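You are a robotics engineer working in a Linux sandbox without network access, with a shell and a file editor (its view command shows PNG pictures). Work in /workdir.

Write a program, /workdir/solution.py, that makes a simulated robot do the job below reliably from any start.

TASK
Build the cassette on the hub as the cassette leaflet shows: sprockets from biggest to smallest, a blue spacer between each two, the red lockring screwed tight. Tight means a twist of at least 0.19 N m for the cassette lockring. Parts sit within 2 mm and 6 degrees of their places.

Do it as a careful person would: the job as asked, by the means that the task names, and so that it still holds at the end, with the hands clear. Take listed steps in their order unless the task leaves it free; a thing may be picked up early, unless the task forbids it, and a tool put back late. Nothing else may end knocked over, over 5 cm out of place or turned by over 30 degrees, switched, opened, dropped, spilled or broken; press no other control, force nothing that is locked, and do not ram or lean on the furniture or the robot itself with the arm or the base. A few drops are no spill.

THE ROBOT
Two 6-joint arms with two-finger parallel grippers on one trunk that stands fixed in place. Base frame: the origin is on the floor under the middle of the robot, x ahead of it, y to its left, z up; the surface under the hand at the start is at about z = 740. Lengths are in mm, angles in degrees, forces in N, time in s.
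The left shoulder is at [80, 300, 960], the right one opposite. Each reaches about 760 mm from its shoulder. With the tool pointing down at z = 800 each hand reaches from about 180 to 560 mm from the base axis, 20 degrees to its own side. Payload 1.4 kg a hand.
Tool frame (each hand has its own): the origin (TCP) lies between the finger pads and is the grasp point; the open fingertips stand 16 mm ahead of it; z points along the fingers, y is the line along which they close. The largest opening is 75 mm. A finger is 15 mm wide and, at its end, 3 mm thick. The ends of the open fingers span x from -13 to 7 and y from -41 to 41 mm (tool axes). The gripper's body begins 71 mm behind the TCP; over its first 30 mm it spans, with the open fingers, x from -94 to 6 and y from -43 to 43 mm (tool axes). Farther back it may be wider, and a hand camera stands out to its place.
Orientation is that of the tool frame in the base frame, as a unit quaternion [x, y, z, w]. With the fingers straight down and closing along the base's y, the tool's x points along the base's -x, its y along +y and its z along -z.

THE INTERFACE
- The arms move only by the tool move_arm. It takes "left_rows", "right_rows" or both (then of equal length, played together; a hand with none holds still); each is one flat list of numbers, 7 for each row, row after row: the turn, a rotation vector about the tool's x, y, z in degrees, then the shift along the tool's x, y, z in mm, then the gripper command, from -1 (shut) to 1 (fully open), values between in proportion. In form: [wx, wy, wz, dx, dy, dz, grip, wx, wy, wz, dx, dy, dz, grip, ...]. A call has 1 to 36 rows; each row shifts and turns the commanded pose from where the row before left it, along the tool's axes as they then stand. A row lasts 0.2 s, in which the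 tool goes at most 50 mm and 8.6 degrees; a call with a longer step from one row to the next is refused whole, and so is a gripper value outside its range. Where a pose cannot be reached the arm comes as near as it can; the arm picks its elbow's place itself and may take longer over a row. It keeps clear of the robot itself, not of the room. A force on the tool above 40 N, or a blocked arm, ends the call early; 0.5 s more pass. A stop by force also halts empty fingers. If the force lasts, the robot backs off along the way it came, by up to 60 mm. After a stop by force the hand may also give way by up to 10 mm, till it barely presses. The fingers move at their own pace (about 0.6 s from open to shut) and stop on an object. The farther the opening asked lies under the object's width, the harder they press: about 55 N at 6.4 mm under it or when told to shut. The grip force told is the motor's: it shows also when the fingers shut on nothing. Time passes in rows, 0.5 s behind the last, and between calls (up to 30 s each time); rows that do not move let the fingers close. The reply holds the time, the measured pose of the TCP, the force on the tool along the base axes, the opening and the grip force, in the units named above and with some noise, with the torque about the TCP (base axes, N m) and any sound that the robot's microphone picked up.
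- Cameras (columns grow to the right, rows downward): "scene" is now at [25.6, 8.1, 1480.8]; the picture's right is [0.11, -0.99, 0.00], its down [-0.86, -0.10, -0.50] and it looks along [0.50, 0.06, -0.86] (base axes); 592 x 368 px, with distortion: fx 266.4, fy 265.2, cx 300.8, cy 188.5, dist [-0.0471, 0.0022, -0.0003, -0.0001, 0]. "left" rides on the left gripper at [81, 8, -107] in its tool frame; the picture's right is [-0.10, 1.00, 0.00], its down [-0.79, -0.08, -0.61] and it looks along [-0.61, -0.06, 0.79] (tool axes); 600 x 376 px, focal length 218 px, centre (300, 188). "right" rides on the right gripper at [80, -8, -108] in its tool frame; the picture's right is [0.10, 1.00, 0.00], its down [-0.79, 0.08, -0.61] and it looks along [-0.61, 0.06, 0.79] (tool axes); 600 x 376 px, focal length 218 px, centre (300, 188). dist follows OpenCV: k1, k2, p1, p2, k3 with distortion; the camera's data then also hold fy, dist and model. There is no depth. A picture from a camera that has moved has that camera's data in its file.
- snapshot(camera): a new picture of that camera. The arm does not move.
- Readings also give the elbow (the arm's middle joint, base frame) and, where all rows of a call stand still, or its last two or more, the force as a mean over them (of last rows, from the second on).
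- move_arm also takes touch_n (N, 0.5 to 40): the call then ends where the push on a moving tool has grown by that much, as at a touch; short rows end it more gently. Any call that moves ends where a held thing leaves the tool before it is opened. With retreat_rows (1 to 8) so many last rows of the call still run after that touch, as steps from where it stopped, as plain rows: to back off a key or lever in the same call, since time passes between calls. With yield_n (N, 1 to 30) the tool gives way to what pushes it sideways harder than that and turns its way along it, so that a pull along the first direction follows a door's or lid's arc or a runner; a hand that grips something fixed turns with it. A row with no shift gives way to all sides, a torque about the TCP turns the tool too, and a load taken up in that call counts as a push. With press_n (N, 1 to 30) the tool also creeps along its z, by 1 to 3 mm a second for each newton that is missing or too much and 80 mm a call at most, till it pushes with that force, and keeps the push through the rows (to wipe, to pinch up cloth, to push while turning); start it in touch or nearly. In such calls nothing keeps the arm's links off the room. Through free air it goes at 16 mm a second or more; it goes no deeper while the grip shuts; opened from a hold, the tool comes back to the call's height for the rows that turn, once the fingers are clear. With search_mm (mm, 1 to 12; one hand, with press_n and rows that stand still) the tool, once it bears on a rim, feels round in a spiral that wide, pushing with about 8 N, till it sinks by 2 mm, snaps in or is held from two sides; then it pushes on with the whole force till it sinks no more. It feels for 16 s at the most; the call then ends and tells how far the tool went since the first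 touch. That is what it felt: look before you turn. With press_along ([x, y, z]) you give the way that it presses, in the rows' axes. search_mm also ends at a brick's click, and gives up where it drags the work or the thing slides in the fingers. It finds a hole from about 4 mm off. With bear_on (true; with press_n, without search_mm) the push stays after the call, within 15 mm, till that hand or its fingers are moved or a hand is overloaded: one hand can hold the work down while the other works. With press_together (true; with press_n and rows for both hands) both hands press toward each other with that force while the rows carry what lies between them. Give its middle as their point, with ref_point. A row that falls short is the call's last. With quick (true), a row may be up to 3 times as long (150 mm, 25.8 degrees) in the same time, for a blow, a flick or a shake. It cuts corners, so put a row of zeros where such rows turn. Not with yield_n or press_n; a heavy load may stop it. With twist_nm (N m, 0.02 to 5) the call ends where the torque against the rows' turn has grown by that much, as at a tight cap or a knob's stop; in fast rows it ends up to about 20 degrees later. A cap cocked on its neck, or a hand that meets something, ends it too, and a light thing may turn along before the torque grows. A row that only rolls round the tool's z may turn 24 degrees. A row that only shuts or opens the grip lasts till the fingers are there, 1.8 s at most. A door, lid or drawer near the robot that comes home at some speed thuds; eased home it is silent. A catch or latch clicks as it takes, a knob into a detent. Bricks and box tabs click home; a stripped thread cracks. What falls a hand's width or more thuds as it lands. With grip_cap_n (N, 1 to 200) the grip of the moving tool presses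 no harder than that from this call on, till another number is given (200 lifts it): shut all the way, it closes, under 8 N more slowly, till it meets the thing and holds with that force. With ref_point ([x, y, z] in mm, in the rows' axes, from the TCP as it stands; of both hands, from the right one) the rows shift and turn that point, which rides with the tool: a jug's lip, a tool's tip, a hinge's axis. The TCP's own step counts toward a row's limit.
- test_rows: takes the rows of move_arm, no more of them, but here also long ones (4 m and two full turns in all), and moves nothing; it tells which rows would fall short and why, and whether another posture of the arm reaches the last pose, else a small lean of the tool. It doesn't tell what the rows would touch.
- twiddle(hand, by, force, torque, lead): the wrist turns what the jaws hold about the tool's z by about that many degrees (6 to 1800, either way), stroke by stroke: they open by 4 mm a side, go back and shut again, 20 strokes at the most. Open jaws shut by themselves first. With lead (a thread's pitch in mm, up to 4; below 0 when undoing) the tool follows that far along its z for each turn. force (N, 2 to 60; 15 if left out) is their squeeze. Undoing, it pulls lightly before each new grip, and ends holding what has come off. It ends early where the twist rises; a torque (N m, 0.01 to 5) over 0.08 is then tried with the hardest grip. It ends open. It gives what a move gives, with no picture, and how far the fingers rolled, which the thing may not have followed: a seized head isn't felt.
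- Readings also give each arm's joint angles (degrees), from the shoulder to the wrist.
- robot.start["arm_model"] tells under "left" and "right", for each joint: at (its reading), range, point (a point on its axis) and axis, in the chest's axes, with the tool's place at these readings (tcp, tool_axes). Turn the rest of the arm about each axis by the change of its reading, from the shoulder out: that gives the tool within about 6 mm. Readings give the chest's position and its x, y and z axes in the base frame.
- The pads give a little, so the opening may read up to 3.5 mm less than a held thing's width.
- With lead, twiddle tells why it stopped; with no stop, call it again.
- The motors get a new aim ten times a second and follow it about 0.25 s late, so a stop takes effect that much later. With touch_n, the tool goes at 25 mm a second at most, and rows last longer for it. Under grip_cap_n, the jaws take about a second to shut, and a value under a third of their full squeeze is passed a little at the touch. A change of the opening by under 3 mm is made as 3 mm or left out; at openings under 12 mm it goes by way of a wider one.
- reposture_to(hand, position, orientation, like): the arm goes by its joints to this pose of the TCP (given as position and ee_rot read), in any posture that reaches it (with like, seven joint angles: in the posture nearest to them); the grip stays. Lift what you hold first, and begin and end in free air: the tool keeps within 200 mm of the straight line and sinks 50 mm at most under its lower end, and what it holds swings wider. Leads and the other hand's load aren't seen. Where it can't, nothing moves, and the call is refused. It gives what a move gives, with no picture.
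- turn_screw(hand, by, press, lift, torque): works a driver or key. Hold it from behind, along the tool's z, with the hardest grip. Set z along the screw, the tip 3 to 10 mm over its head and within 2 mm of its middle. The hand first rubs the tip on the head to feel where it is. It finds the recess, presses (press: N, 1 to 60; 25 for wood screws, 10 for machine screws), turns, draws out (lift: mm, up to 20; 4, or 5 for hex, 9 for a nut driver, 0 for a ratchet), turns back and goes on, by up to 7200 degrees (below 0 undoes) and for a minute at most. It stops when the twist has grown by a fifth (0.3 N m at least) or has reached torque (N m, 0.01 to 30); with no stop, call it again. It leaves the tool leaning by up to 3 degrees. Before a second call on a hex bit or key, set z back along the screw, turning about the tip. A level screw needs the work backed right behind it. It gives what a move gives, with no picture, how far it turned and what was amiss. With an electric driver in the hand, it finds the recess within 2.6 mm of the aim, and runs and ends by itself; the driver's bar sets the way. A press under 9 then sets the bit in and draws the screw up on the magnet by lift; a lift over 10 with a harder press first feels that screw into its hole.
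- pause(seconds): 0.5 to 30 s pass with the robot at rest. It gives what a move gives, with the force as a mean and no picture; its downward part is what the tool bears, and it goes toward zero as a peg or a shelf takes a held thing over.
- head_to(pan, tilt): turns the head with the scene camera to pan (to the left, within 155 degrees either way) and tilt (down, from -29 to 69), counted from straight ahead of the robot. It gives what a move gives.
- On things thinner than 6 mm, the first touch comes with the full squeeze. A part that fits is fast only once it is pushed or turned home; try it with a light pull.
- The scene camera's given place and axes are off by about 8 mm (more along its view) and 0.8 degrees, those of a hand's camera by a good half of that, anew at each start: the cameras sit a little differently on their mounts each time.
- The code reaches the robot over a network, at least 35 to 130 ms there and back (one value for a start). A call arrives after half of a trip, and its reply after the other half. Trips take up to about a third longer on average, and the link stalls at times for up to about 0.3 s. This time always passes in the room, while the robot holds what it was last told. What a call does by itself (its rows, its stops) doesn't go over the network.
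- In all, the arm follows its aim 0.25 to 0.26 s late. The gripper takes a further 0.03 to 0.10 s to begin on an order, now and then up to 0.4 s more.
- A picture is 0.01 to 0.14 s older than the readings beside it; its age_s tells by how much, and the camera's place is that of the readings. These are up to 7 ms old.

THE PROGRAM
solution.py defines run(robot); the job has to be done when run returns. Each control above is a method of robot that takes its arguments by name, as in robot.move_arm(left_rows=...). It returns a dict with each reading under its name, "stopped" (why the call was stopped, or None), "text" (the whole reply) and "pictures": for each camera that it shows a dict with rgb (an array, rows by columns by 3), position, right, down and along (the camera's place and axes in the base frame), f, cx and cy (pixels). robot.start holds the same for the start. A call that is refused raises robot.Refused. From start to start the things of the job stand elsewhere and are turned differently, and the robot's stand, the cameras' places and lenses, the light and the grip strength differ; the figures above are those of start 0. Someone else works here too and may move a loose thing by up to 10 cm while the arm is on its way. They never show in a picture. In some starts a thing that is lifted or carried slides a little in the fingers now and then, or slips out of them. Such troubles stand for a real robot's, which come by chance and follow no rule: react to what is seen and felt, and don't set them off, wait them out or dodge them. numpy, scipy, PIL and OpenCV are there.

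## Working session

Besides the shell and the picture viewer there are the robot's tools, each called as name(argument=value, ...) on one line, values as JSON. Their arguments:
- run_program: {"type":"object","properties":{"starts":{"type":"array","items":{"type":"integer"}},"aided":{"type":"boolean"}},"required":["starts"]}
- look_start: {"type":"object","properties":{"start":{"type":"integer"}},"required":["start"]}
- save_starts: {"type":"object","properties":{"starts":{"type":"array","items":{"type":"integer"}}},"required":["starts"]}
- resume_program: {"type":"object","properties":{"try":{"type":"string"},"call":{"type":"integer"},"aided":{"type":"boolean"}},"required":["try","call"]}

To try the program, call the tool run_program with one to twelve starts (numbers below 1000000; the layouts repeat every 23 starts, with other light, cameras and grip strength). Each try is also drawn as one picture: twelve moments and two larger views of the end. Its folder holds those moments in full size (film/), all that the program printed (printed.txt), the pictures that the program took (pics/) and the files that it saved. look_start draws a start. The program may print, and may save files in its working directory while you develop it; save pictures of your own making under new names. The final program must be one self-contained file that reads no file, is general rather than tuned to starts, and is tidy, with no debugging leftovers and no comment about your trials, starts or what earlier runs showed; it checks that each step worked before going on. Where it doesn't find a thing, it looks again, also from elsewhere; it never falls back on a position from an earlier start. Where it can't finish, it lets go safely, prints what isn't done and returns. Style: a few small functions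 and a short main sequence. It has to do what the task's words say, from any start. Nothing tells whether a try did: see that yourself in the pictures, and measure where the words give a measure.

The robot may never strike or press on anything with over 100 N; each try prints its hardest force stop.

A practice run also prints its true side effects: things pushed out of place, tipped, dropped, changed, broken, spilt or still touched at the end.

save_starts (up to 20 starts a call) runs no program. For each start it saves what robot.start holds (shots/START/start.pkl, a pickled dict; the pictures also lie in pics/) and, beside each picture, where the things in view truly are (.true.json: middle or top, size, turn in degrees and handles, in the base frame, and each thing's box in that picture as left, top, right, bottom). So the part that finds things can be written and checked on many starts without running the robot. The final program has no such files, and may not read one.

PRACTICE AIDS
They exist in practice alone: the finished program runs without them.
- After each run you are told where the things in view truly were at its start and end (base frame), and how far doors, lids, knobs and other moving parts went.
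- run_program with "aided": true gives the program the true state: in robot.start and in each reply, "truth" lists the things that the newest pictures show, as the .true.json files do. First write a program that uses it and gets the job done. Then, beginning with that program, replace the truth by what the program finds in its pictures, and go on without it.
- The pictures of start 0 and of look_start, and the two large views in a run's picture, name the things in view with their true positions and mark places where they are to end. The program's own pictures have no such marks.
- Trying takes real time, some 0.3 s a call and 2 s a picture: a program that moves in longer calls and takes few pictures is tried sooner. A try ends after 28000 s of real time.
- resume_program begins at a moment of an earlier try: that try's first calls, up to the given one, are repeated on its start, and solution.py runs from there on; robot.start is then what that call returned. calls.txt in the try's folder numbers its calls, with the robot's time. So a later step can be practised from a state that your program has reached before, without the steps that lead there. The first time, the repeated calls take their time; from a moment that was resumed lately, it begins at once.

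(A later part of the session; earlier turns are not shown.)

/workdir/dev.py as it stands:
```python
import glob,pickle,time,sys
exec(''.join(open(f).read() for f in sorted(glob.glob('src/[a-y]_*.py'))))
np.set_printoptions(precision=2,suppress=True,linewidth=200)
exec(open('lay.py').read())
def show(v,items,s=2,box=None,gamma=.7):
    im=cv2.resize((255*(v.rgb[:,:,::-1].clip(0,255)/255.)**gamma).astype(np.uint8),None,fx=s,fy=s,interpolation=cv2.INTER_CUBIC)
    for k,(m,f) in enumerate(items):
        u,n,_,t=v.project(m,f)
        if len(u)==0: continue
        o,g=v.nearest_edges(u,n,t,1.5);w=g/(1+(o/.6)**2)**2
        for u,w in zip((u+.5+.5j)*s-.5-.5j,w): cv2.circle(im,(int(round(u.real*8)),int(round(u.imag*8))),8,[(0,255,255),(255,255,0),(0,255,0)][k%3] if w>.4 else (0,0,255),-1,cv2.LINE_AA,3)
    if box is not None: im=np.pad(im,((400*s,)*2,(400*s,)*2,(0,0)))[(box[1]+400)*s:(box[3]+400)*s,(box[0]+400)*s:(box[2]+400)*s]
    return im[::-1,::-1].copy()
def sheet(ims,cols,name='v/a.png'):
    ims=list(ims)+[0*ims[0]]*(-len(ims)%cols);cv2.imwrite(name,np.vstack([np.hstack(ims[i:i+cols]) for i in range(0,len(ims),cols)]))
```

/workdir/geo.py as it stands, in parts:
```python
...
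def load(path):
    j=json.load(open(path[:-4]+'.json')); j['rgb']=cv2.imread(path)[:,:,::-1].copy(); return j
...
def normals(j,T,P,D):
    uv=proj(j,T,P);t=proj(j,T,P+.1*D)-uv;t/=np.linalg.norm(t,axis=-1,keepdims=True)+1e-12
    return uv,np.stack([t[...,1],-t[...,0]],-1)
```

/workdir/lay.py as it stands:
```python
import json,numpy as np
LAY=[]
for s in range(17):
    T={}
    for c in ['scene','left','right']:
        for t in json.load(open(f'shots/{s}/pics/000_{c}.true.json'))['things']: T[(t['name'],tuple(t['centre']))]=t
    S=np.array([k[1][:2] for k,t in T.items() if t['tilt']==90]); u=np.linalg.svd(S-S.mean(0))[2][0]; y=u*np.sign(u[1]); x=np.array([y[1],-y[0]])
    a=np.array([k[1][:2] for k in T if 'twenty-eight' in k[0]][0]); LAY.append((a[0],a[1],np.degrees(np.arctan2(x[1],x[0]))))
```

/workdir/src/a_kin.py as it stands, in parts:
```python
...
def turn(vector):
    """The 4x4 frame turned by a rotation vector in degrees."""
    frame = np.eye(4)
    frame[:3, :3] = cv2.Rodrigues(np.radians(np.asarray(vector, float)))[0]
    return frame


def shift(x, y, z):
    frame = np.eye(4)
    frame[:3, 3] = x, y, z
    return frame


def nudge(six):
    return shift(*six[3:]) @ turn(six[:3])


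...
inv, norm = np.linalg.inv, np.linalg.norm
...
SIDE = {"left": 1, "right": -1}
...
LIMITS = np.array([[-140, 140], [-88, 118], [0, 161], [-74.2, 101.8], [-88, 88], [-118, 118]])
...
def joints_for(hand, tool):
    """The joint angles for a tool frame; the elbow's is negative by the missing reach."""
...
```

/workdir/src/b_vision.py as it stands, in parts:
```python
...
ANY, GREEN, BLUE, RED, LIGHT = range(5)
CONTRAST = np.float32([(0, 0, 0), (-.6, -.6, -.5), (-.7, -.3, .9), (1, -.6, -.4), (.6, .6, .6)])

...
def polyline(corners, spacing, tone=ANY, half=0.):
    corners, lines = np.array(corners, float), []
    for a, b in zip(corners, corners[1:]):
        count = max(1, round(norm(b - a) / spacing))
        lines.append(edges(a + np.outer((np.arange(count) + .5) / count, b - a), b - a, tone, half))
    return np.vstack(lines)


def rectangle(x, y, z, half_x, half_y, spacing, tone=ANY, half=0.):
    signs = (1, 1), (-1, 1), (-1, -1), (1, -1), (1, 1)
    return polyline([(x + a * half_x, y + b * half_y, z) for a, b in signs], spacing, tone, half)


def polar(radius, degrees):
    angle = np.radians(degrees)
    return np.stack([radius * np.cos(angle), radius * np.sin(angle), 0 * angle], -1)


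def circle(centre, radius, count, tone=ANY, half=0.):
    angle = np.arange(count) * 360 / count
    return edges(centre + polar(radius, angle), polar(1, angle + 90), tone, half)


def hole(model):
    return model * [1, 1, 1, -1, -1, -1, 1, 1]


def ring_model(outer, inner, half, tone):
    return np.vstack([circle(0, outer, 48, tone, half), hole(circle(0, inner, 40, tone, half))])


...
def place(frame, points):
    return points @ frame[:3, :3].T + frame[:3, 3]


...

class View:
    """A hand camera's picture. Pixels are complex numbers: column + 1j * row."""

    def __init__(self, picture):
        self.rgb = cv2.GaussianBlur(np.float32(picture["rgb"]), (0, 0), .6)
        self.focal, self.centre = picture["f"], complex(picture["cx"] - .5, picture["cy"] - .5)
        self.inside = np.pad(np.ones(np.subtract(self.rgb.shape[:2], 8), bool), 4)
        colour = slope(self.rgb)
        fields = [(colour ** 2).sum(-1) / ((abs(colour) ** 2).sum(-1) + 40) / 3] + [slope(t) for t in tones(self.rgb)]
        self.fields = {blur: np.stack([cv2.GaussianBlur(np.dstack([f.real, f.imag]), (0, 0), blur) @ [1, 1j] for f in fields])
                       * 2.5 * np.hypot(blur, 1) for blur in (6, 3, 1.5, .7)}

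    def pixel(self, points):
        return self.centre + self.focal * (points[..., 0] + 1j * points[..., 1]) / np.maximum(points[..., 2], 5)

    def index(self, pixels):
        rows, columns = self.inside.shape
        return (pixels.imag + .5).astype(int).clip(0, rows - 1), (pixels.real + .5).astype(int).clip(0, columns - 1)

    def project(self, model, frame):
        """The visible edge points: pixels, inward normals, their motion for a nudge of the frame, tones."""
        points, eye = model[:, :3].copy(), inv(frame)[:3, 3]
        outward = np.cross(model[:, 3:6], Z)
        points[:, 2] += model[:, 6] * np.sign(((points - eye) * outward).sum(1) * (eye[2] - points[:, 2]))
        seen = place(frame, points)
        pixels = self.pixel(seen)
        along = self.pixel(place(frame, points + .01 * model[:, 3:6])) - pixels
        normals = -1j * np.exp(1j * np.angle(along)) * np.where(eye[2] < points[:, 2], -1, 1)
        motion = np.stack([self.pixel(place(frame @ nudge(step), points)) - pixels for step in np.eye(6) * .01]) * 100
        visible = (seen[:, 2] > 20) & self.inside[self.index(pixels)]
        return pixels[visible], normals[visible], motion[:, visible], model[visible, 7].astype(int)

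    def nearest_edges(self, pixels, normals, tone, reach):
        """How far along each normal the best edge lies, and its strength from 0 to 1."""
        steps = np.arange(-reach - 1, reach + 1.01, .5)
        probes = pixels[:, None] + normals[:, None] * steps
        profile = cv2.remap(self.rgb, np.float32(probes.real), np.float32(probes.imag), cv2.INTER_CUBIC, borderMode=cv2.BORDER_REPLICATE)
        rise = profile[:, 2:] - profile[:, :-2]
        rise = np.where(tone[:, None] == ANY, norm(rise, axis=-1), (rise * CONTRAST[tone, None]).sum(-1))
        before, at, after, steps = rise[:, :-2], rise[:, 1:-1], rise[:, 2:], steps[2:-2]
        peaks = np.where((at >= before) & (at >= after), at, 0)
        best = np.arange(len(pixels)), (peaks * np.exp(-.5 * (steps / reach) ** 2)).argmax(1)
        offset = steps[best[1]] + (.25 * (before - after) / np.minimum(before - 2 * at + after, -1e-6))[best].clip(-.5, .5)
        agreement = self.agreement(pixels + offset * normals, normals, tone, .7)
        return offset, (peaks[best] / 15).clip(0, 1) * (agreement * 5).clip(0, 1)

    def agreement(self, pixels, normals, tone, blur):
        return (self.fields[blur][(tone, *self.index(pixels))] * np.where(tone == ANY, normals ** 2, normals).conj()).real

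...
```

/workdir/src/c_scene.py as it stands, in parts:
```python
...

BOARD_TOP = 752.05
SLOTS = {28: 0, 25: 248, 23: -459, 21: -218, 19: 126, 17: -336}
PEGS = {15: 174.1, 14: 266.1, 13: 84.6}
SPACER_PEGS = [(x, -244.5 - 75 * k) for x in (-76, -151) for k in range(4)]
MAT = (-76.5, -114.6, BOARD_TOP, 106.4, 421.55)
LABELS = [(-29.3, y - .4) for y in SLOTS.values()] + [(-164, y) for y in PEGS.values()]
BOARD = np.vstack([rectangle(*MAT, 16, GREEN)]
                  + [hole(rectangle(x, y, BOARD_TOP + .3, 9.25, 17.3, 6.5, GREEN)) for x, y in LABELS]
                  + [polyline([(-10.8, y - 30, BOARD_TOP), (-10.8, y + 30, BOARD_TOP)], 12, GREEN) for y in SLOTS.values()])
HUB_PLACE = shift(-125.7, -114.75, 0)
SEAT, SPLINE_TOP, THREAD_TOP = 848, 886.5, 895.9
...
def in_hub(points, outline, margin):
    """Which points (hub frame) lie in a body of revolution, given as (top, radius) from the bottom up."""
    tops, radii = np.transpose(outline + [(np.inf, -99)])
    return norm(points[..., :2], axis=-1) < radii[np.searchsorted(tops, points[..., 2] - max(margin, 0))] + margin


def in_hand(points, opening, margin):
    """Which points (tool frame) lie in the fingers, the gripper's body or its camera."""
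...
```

View /workdir/v/a.png

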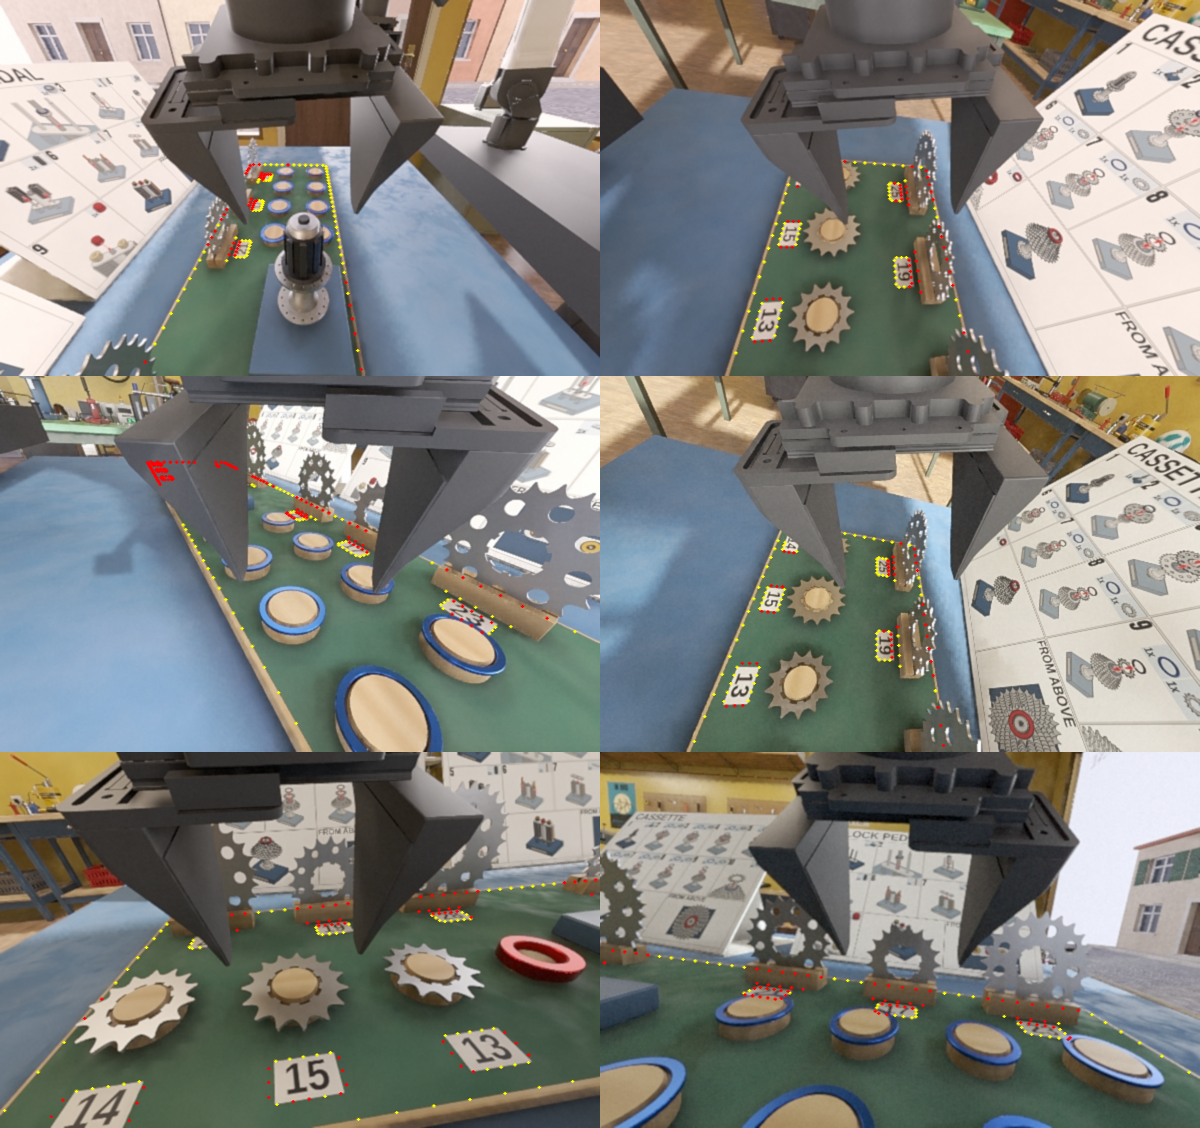

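```bash
cd /workdir && cat > t10.py <<'E'
from dev import *
data,_=pickle.load(open('v/bdata3.pkl','rb'));data=[d for i,d in enumerate(data) if i%21 in(1,3,7,8,9,10,11,12,13,14,16)]
p0=dict(lx=-29.3,fx=-164,lw=17.2,lh=9.2,mx=-76.5,my=-114.6,mhx=106.4,mhy=421.55,ly=-.4,pz=765.6,pr=16,sr=21.7,si=17.8,sz=763.3,fz=765,fr=14.6,f0=174.1,f1=266.1,f2=84.6,ffx=-113.7,kx=-114,ky=5,kz=766,kr=20.5,ki=12.5,kh=3,spx=0,spy=0)
def model(v):
    p=type('P',(),dict(zip(p0,v)));FY=(p.f0,p.f1,p.f2)
    L=[rectangle(p.mx,p.my,752,p.mhx,p.mhy,16,GREEN),np.vstack([hole(rectangle(x,y,752.3,p.lh,p.lw,6.5,GREEN)) for x,y in[(p.lx,y+p.ly) for y in SLOTS.values()]+[(p.fx,y) for y in FY]]),
     np.vstack([circle((x+p.spx,y+p.spy,p.pz),p.pr,16,LIGHT) for x,y in SPACER_PEGS]),np.vstack([circle((p.ffx,y,p.fz),p.fr,16) for y in FY]),
     np.vstack([(ring_model(p.sr,p.si,1.27,BLUE)+[x+p.spx,y+p.spy,p.sz,0,0,0,0,0])[::2] for x,y in SPACER_PEGS]),ring_model(p.kr,p.ki,p.kh,RED)+[p.kx,p.ky,p.kz,0,0,0,0,0]]
    return np.vstack(L),np.concatenate([[i]*len(l) for i,l in enumerate(L)])
V=[View(d['j']) for d in data]
for gamma in(1,1.6,2.2):
    g=np.array(list(p0.values()),float);F=[inv(d['T']) for d in data]
    for v,d in zip(V,data): v.rgb=cv2.GaussianBlur(np.float32(100*(d['j']['rgb']/100.)**gamma),(0,0),.6)
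    for it in range(4):
        m,kind=model(g);dm=[model(g+.01*e)[0] for e in np.eye(len(g))];H=np.eye(len(g))*.1;b=0;rs=[];keep=[]
        for k,(v,d) in enumerate(zip(V,data)):
            eye=d['T'][:3,3];P=m[:,None,:3]+(eye-m[:,None,:3])*np.linspace(.01,.9,40)[:,None];seen=place(F[k],m[:,:3]);u=v.pixel(seen)
            if it==0: d['vis']=~(in_hand(place(d['M']@F[k],P),75,3)|in_hub(place(inv(HUB_PLACE),P),HUB_OUTLINE,0)).any(1)&(seen[:,2]>40)&(seen[:,2]<330)&(abs(u.real-300)<285)&(abs(u.imag-188)<170)
            s=d['vis'];u,n,mo,t=v.project(m[s],F[k]);o,w=v.nearest_edges(u,n,t,2);W=w/(1+(o/.7)**2)**2
            A=np.stack([((v.project(x[s],F[k])[0]-u)*n.conj()).real*100 for x in dm],1).clip(-9,9);Bm=(mo*n.conj()).real.T
            Vi=inv(Bm.T@(Bm*W[:,None])+1e-3*np.eye(6));U=A.T@(Bm*W[:,None]);vv=Bm.T@(W*o);H+=A.T@(A*W[:,None])-U@Vi@U.T;b=b+A.T@(W*o)-U@Vi@vv;keep.append((Vi,U,vv));rs.append(np.c_[o,w,kind[s]])
        dg=np.linalg.solve(H,b);g+=dg;F=[f@nudge(Vi@(vv-U.T@dg)) for f,(Vi,U,vv) in zip(F,keep)]
    rs=np.vstack(rs);print(gamma,[round(float(np.median(np.abs(rs[(rs[:,1]>.5)&(rs[:,2]==k),0]))),3) for k in range(6)]);print({k:round(float(v),2) for k,v in zip(p0,g)})
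E
time python3 t10.py; cat > t11.py <<'E'
from dev import *
data,_=pickle.load(open('v/bdata3.pkl','rb'));ims=[]
for i in(20,41,62,83,104,125):
    d=data[i];v=View(d['j']);ims.append(show(v,[(np.vstack([polyline([(x,-600,740),(x,400,740)],5) for x in(60,80,100,120)]+[polyline([(80,y,740),(80+150,y,740+260)],5) for y in range(-600,400,100)]),inv(d['T']))],1))
sheet(ims,2)
E
python3 t11.py
```

```text
bash:  1312 Killed                     python3 t10.py

real	0m17.649s
user	0m4.344s
sys	0m7.196s
```

View /workdir/v/a.png

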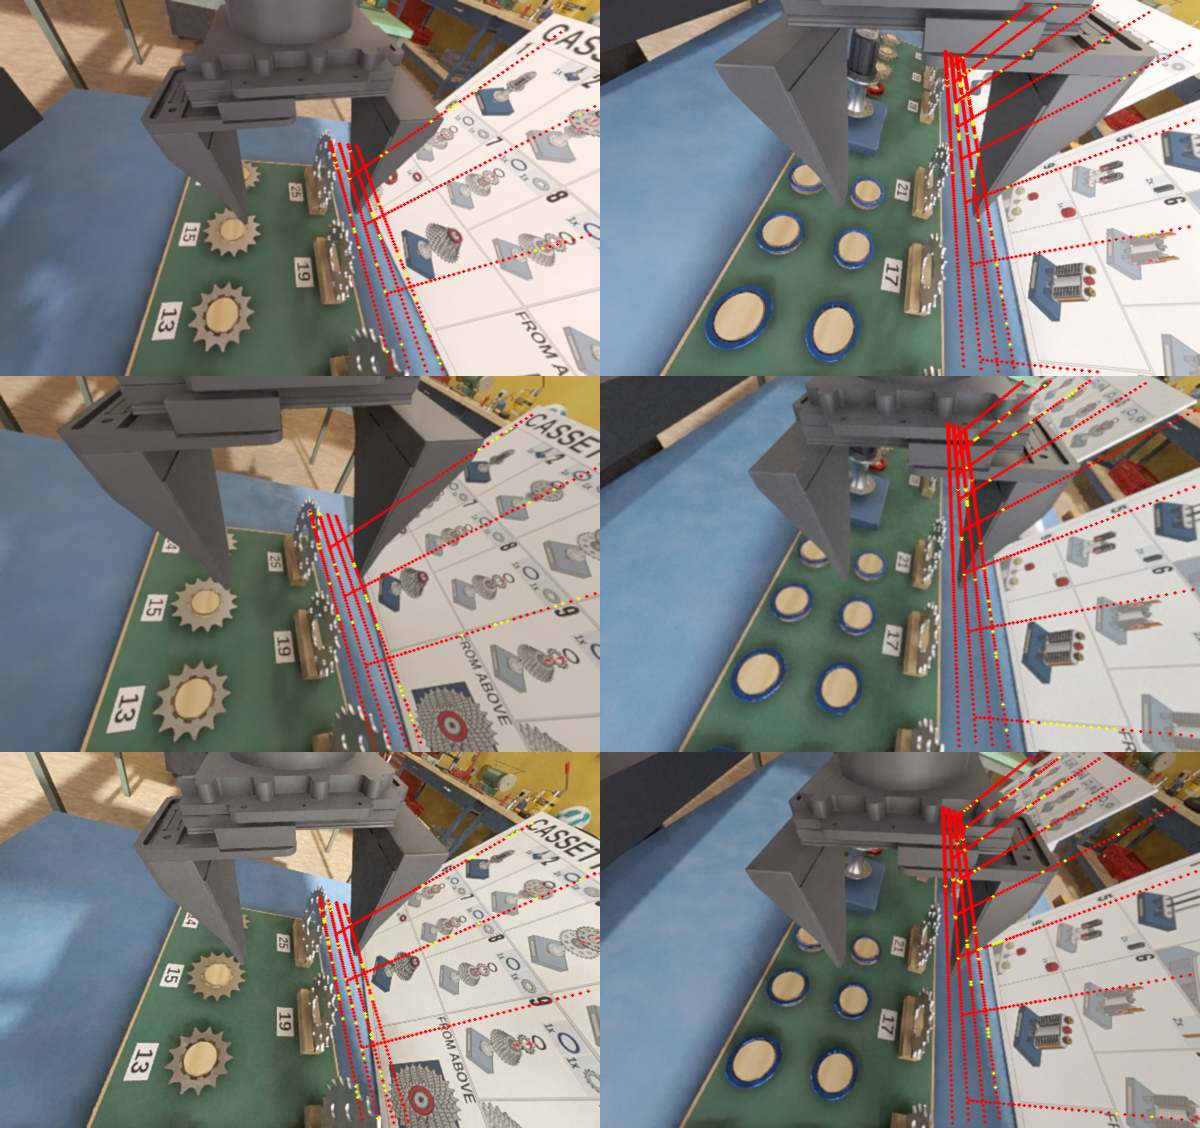

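```bash
cd /workdir && python3 - <<'E'
s=open('src/b_vision.py').read()
a=s.index("        self.fields = {blur");b=s.index("    def pixel(")
s=s[:a]+'''        self.fields = {blur: np.stack([spread_out(field, blur) for field in fields]) for blur in (6, 3, 1.5, .7)}

'''+s[b:]
s=s.replace('''class View:''','''def spread_out(field, blur):
    """Blur a complex image so that a thin line keeps its height."""
    real, imaginary = (cv2.GaussianBlur(np.float32(part), (0, 0), blur) for part in (field.real, field.imag))
    return (real + 1j * imaginary) * float(2.5 * np.hypot(blur, 1))


class View:''')
open('src/b_vision.py','w').write(s)
s=open('t10.py').read()
s=s.replace("V=[View(d['j']) for d in data]","V=[]\nfor d in data: v=View(d['j']);v.fields={.7:v.fields[.7]};V.append(v)")
open('t10.py','w').write(s)
import pickle
data,g=pickle.load(open('v/bdata3.pkl','rb'))
for d in data:
    for k in('img','green','mask'): d['j'].pop(k)
pickle.dump((data,g),open('v/bdata3.pkl','wb'))
E
free -g; time python3 t10.py
```

```text
               total        used        free      shared  buff/cache   available
Mem:               3           0           3           0           0           3
Swap:              0           0           0Traceback (most recent call last):
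  File "/workdir/t10.py", line 20, in <module>
    s=d['vis'];u,n,mo,t=v.project(m[s],F[k]);o,w=v.nearest_edges(u,n,t,2);W=w/(1+(o/.7)**2)**2
                                                 ~~~~~~~~~~~~~~~^^^^^^^^^
  File "<string>", line 203, in nearest_edges
cv2.error: OpenCV(4.12.0) /io/opencv/modules/imgproc/src/imgwarp.cpp:1703: error: (-215:Assertion failed) !_map1.empty() in function 'remap'


real	0m5.148s
user	0m4.875s
sys	0m0.459s
```

```bash
cd /workdir && sed -i "s/            s=d\['vis'\];u,n/            if d['vis'].sum()<20: keep.append((np.eye(6),np.zeros((len(g),6)),np.zeros(6)));continue\n            s=d['vis'];u,n/" t10.py && time python3 t10.py
```

```text
1 [0.089, 0.12, 0.149, 0.755, 0.312, 0.277]
{'lx': -29.26, 'fx': -163.92, 'lw': 17.28, 'lh': 9.18, 'mx': -76.52, 'my': -114.49, 'mhx': 106.33, 'mhy': 421.73, 'ly': -0.47, 'pz': 765.55, 'pr': 15.9, 'sr': 21.69, 'si': 18.01, 'sz': 763.69, 'fz': 764.96, 'fr': 14.68, 'f0': 174.77, 'f1': 266.78, 'f2': 84.85, 'ffx': -113.56, 'kx': -114.05, 'ky': 3.52, 'kz': 765.07, 'kr': 20.85, 'ki': 13.5, 'kh': 1.01, 'spx': 0.04, 'spy': -0.02}
1.6 [0.092, 0.111, 0.136, 0.841, 0.269, 0.28]
{'lx': -29.24, 'fx': -163.91, 'lw': 17.17, 'lh': 9.12, 'mx': -76.58, 'my': -114.53, 'mhx': 106.28, 'mhy': 421.73, 'ly': -0.47, 'pz': 765.56, 'pr': 15.86, 'sr': 21.66, 'si': 18.09, 'sz': 763.54, 'fz': 765.0, 'fr': 14.67, 'f0': 174.86, 'f1': 266.7, 'f2': 84.91, 'ffx': -113.63, 'kx': -113.85, 'ky': 3.49, 'kz': 764.64, 'kr': 20.54, 'ki': 13.83, 'kh': 1.39, 'spx': 0.05, 'spy': -0.02}
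2.2 [0.094, 0.105, 0.114, 0.837, 0.306, 0.254]
{'lx': -29.17, 'fx': -163.9, 'lw': 17.08, 'lh': 9.08, 'mx': -76.58, 'my': -114.55, 'mhx': 106.3, 'mhy': 421.76, 'ly': -0.49, 'pz': 765.54, 'pr': 15.81, 'sr': 21.67, 'si': 18.12, 'sz': 763.42, 'fz': 765.07, 'fr': 14.67, 'f0': 174.9, 'f1': 266.69, 'f2': 84.94, 'ffx': -113.64, 'kx': -113.8, 'ky': 3.45, 'kz': 764.04, 'kr': 20.39, 'ki': 13.67, 'kh': 1.98, 'spx': 0.06, 'spy': -0.03}
real	0m11.061s
user	0m10.723s
sys	0m0.535s
```

```bash
cd /workdir && python3 - <<'E'
s=open('src/b_vision.py').read()
s=s.replace('''        self.rgb = cv2.GaussianBlur(np.float32(picture["rgb"]), (0, 0), .6)
''','''        self.light = cv2.GaussianBlur(np.float32(picture["rgb"]) ** 2, (0, 0), .6)
        self.rgb = np.sqrt(self.light)
''')
s=s.replace("cv2.remap(self.rgb, np.float32(probes.real)","cv2.remap(self.light, np.float32(probes.real)")
s=s.replace("        rise = profile[:, 2:] - profile[:, :-2]\n","        rise = (profile[:, 2:] - profile[:, :-2]) / np.sqrt(4 * profile.mean((1, 2), keepdims=True) + 100)\n")
s=s.replace('''        return pixels[visible], normals[visible]''','''        return pixels[visible], normals[visible]''')
open('src/b_vision.py','w').write(s)
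s=open('t10.py').read()
s=s.replace("for gamma in(1,1.6,2.2):","for gamma in(2,):").replace("    for v,d in zip(V,data): v.rgb=","    #").replace("kx=-114,ky=5,kz=766,kr=20.5,ki=12.5,kh=3","kx=-113.7,ky=2.5,kz=764.5,kr=20.3,ki=12.5,kh=2.5").replace("for it in range(4)","for it in range(7)").replace("fz=765,fr=14.6","fz=765.5,fr=13.8").replace("f0=174.1,f1=266.1,f2=84.6","f0=174.9,f1=266.7,f2=84.9")
s+='''ims=[]
for k in(3,4,25,26,47,48):
    c=V[k].pixel(place(F[k],np.array([-113.7,3,765.])));x,y=int(c.real),int(c.imag);ims.append(show(V[k],[(m[kind==5],F[k])],4,(x-55,y-40,x+55,y+40)))
sheet(ims,3)
'''
open('t10.py','w').write(s)
E
python3 t10.py
```

```text
2 [0.093, 0.113, 0.121, 0.742, 0.305, 0.135]
{'lx': -29.15, 'fx': -163.75, 'lw': 17.09, 'lh': 9.08, 'mx': -76.54, 'my': -114.58, 'mhx': 106.2, 'mhy': 421.75, 'ly': -0.55, 'pz': 765.54, 'pr': 15.83, 'sr': 21.65, 'si': 18.14, 'sz': 763.47, 'fz': 765.57, 'fr': 14.06, 'f0': 174.73, 'f1': 266.9, 'f2': 84.43, 'ffx': -113.65, 'kx': -113.67, 'ky': 3.32, 'kz': 763.93, 'kr': 20.48, 'ki': 14.01, 'kh': 2.05, 'spx': 0.19, 'spy': -0.09}
```

View /workdir/v/a.png

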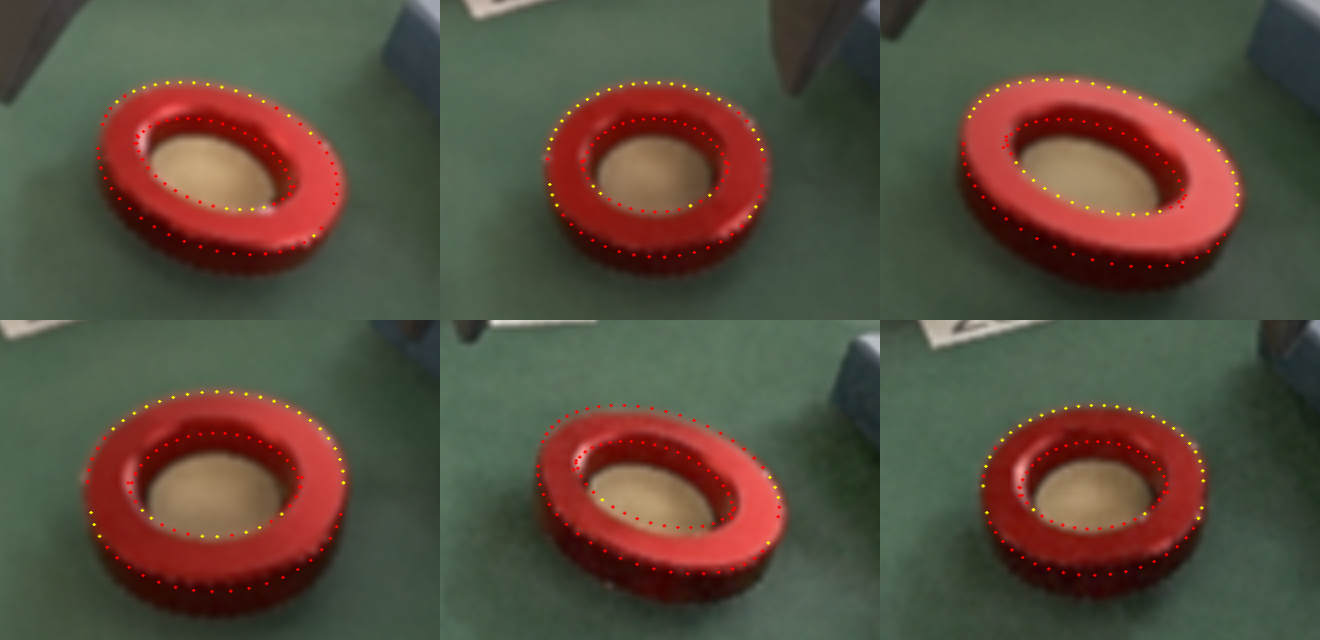

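```bash
cd /workdir && sed -i 's/kz=764.5,kr=20.3,ki=12.5,kh=2.5/kz=761.5,kr=20.3,ki=12.8,kh=4.2/; s/ky=2.5/ky=3.3/' t10.py && python3 t10.py
```

```text
2 [0.095, 0.112, 0.122, 0.747, 0.304, 0.119]
{'lx': -29.13, 'fx': -163.75, 'lw': 17.09, 'lh': 9.08, 'mx': -76.53, 'my': -114.48, 'mhx': 106.21, 'mhy': 421.76, 'ly': -0.46, 'pz': 765.54, 'pr': 15.83, 'sr': 21.65, 'si': 18.14, 'sz': 763.48, 'fz': 765.57, 'fr': 14.07, 'f0': 174.87, 'f1': 267.02, 'f2': 84.56, 'ffx': -113.62, 'kx': -113.73, 'ky': 3.43, 'kz': 761.7, 'kr': 20.59, 'ki': 13.91, 'kh': 4.29, 'spx': 0.2, 'spy': 0.0}
```

View /workdir/v/a.png

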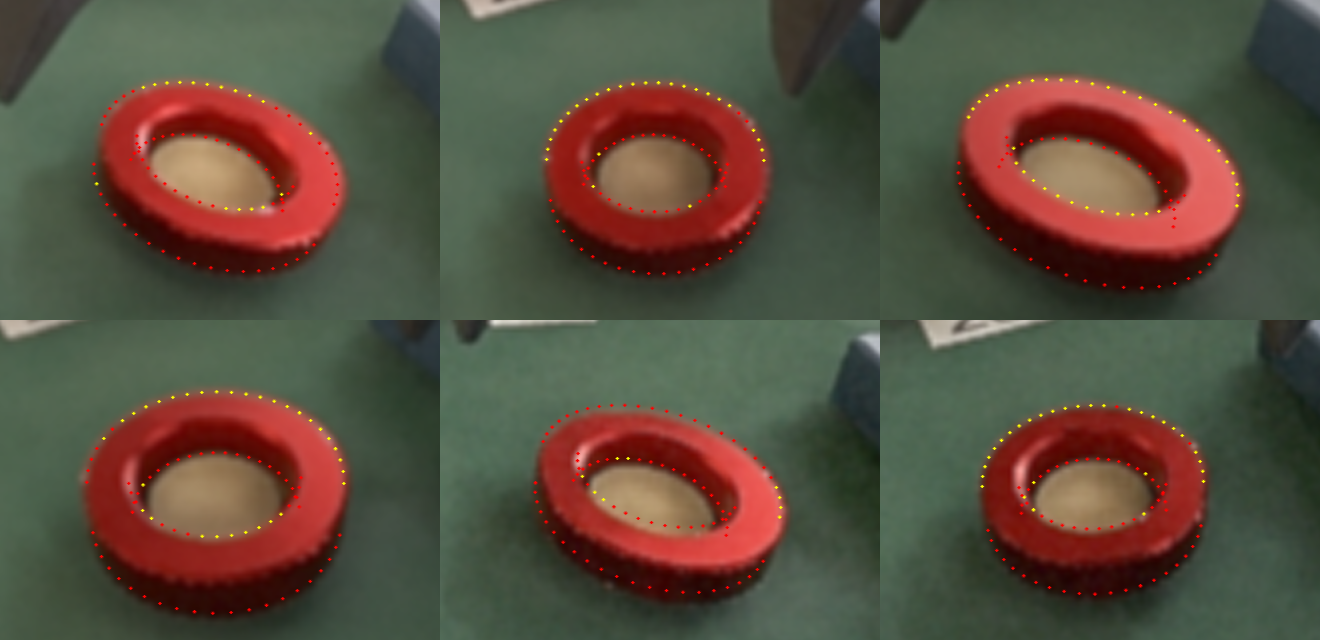

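```bash
cd /workdir && python3 - <<'E'
s=open('src/b_vision.py').read()
a=s.index("CONTRAST =");b=s.index("\n",a);s=s[:a]+s[b+1:]
a=s.index("        rise = (profile");b=s.index("    def agreement")
s=s[:a]+'''        rise = norm(profile[:, 2:] - profile[:, :-2], axis=-1) / np.sqrt(4 * profile.mean((1, 2))[:, None] + 100)
        before, at, after, steps = rise[:, :-2], rise[:, 1:-1], rise[:, 2:], steps[2:-2]
        agreement = self.agreement(probes[:, 2:-2], normals[:, None], tone[:, None], 1.5).clip(0)
        peaks = np.where((at >= before) & (at >= after), at, 0)
        best = np.arange(len(pixels)), (np.sqrt(peaks) * agreement * np.exp(-.5 * (steps / reach) ** 2)).argmax(1)
        offset = steps[best[1]] + (.25 * (before - after) / np.minimum(before - 2 * at + after, -1e-6))[best].clip(-.5, .5)
        return offset, (peaks[best] / 12).clip(0, 1) * (agreement[best] * 4).clip(0, 1)

'''+s[b:]
s=s.replace('''        visible = (seen[:, 2] > 20) & self.inside[self.index(pixels)]
''','''        visible = np.flatnonzero((seen[:, 2] > 20) & self.inside[self.index(pixels)])
''')
open('src/b_vision.py','w').write(s)
s=open('src/c_scene.py').read()
a=s.index("BOARD_TOP =");b=s.index("HUB_PLACE =")
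s=s[:a]+'''BOARD_TOP = 752
SLOTS = {28: 0, 25: 248, 23: -459, 21: -218, 19: 126, 17: -336}
PEGS = {15: 175.3, 14: 267.3, 13: 85.2}
SPACER_PEGS = [(x, -244 - 75 * k) for x in (-151, -76) for k in range(4)]
MAT = (-76.5, -114, BOARD_TOP, 106.25, 421.75)
LABELS = [(-29.15, y) for y in SLOTS.values()] + [(-163.8, y) for y in PEGS.values()]
BOARD = np.vstack([rectangle(*MAT, 10, GREEN)]
                  + [hole(rectangle(x, y, BOARD_TOP + .3, 9.1, 17.1, 6.5, GREEN)) for x, y in LABELS]
                  + [circle((x, y, 765.5), 15.85, 16, LIGHT) for x, y in SPACER_PEGS])
'''+s[b:]
s=s.replace("shift(-125.7, -114.75, 0)","shift(-125.7, -114.3, 0)")
open('src/c_scene.py','w').write(s)
E
python3 t10.py; cat > t11.py <<'E'
from dev import *
from itertools import product
def slack(h,T):
    q=joints_for(h,T);m=np.minimum(q-LIMITS[:,0],LIMITS[:,1]-q);m[2]-=12;return m.min()
tipr=lambda N:6.35/np.sin(np.pi/N)+3.2
def stand(N): return shift(0,SLOTS[N],751.3+tipr(N))@turn(Y*-90)@turn(Z*186.7)
G=np.stack(np.meshgrid(np.arange(-100,100,10.),np.arange(-700,500,10.),752.),-1).reshape(-1,3)
order=list(SLOTS)
for N in order:
    O=np.vstack([G]+[place(stand(n),polar(tipr(n),np.arange(0,360,10.))) for n in order[order.index(N)+1:]]+[rectangle(0,y,768,11,40,8)[:,:3] for y in SLOTS.values()]+[place(HUB_PLACE,circle(Z*z,r,40)[:,:3]) for z,r in((850,60),(870,40),(900,12))])
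    for s in(0,2,4,7,9,12):
        B=shift(*LAY[s][:2],0)@turn(Z*LAY[s][2]);best=[]
        for h,phi,off,sg,lean in product(SIDE,range(-70,71,10),(-40,-20,0,20,40),(1,-1),(0,4,8,12,16)):
            if abs(phi+off)>50:continue
            p=stand(N)[:3,3]+place(turn(X*(phi+off)),Z*(tipr(N)-10));T=shift(*p)@turn(X*phi)@turn(Y*(180-lean))@turn(Z*90*sg)@shift(0,0,-8)
            m=min(slack(h,B@t) for t in(T,shift(0,0,22)@T))
            if m<2 or in_hand(place(inv(T),O),30,8).any():continue
            g=inv(stand(N))@T;pl=max((min(slack(h,B@HUB_PLACE@shift(0,0,z)@turn(Z*(30+40*k))@g) for z in(905,875)),k) for k in range(9))
            best.append((lean+abs(off)/20+abs(phi)/50-2*min(pl[0],3),h,phi,off,sg,lean,round(m),round(pl[0]),joints_for(h,B@HUB_PLACE@shift(0,0,890)@turn(Z*(30+40*pl[1]))@g).round()))
        print(N,s,*(min(best,key=lambda b:b[0])[1:] if best else []))
E
time python3 t11.py; cat lay.py
```

```text
28 0 left -30 0 -1 0 22 4 [-66.  54.  99. -63.  84.  90.]
28 2 right 50 -20 -1 0 5 3 [  1.  56.  95. -60.  85.  90.]
28 4 left -30 0 -1 0 16 8 [-68.  55.  97. -62.  80.  90.]
28 7 left -40 0 -1 0 11 10 [-62.  54.  98. -63.  50.  90.]
28 9 left -30 0 -1 0 6 8 [-61.  53. 101. -64.  77.  90.]
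28 12 left -20 0 -1 4 4 14 [-63.  45. 111. -57.  64.  82.]
25 0 left 0 0 1 0 14 4 [ -8.  55.  98. -62. -84. -90.]
25 2 left 0 0 1 12 8 24 [-25.  37. 115. -47. -38. -80.]
25 4 left 20 0 -1 0 4 3 [-67.  51. 107. -69.  69.  90.]
25 7 left 0 0 -1 4 9 19 [-61.  51.  98. -53.  50.  85.]
25 9 left 10 0 1 4 13 10 [ -56.   40.  124.  -61.   72. -103.]
25 12 left 20 0 1 4 4 20 [-10.  47. 106. -52. -68. -80.]
23 0 right 0 0 -1 4 5 12 [ 65.  42. 116. -51. -76. 106.]
23 2 right 0 0 1 0 9 5 [ 60.  54. 100. -64. -83. -90.]
23 4 right 0 0 1 0 11 4 [ 66.  56.  95. -60. -84. -90.]
23 7 right -30 0 -1 12 9 29 [  4.  35. 117. -42.  53.  74.]
23 9 right 0 0 1 12 12 19 [ 56.  36. 120. -52. -28. -83.]
23 12 right 0 40 -1 0 4 6 [ 61.  53. 103. -66. -80.  90.]
21 0 right 30 0 1 0 3 7 [ 67.  53. 102. -65. -68. -90.]
21 2 right 0 0 1 0 9 5 [ 59.  54. 100. -64. -83. -90.]
21 4 right 0 0 1 0 6 4 [ 65.  56.  95. -60. -84. -90.]
21 7 right 50 -20 -1 12 3 31 [  3.  37. 114. -40.  53.  73.]
21 9 left -60 20 1 0 8 5 [ -6.  52. 104. -67. -68. -90.]
21 12 right 20 0 1 0 6 4 [ 62.  52. 107. -68. -61. -90.]
19 0 left 0 0 1 0 16 5 [ -9.  55.  97. -62. -83. -90.]
19 2 left 0 0 -1 12 14 24 [-60.  38. 113. -47.  36.  81.]
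19 4 left -10 0 1 0 8 9 [-14.  54.  99. -63. -74. -90.]
19 7 left -20 0 -1 0 7 17 [-63.  64.  72. -47.  71.  90.]
19 9 left 0 0 1 4 13 3 [ -7.  52.  79.  11. -85. -38.]
19 12 left 0 0 -1 4 6 6 [-62.  51.  86. -17.  82.  60.]
17 0 right 0 0 1 4 12 11 [ 66.  51.  91. -34. -77. -72.]
17 2 right 0 0 1 0 18 6 [ 58.  54. 100. -64. -82. -90.]
17 4 right 0 0 1 0 18 5 [ 64.  56.  94. -60. -83. -90.]
17 7 right 0 0 1 16 12 29 [ 51.  36. 106. -20. -59. -62.]
17 9 right 10 0 1 8 8 19 [ 59.  43. 110. -53. -41. -83.]
17 12 right 0 0 1 0 5 7 [ 62.  59.  85. -54. -81. -90.]
import json,numpy as np
LAY=[]
for s in range(17):
    T={}
    for c in ['scene','left','right']:
        for t in json.load(open(f'shots/{s}/pics/000_{c}.true.json'))['things']: T[(t['name'],tuple(t['centre']))]=t
    S=np.array([k[1][:2] for k,t in T.items() if t['tilt']==90]); u=np.linalg.svd(S-S.mean(0))[2][0]; y=u*np.sign(u[1]); x=np.array([y[1],-y[0]])
    a=np.array([k[1][:2] for k in T if 'twenty-eight' in k[0]][0]); LAY.append((a[0],a[1],np.degrees(np.arctan2(x[1],x[0]))))Traceback (most recent call last):
  File "/workdir/t10.py", line 21, in <module>
    s=d['vis'];u,n,mo,t=v.project(m[s],F[k]);o,w=v.nearest_edges(u,n,t,2);W=w/(1+(o/.7)**2)**2
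                                                 ~~~~~~~~~~~~~~~^^^^^^^^^
  File "<string>", line 206, in nearest_edges
  File "<string>", line 213, in agreement
KeyError: 1.5

real	0m14.975s
user	0m15.100s
sys	0m0.047s
```

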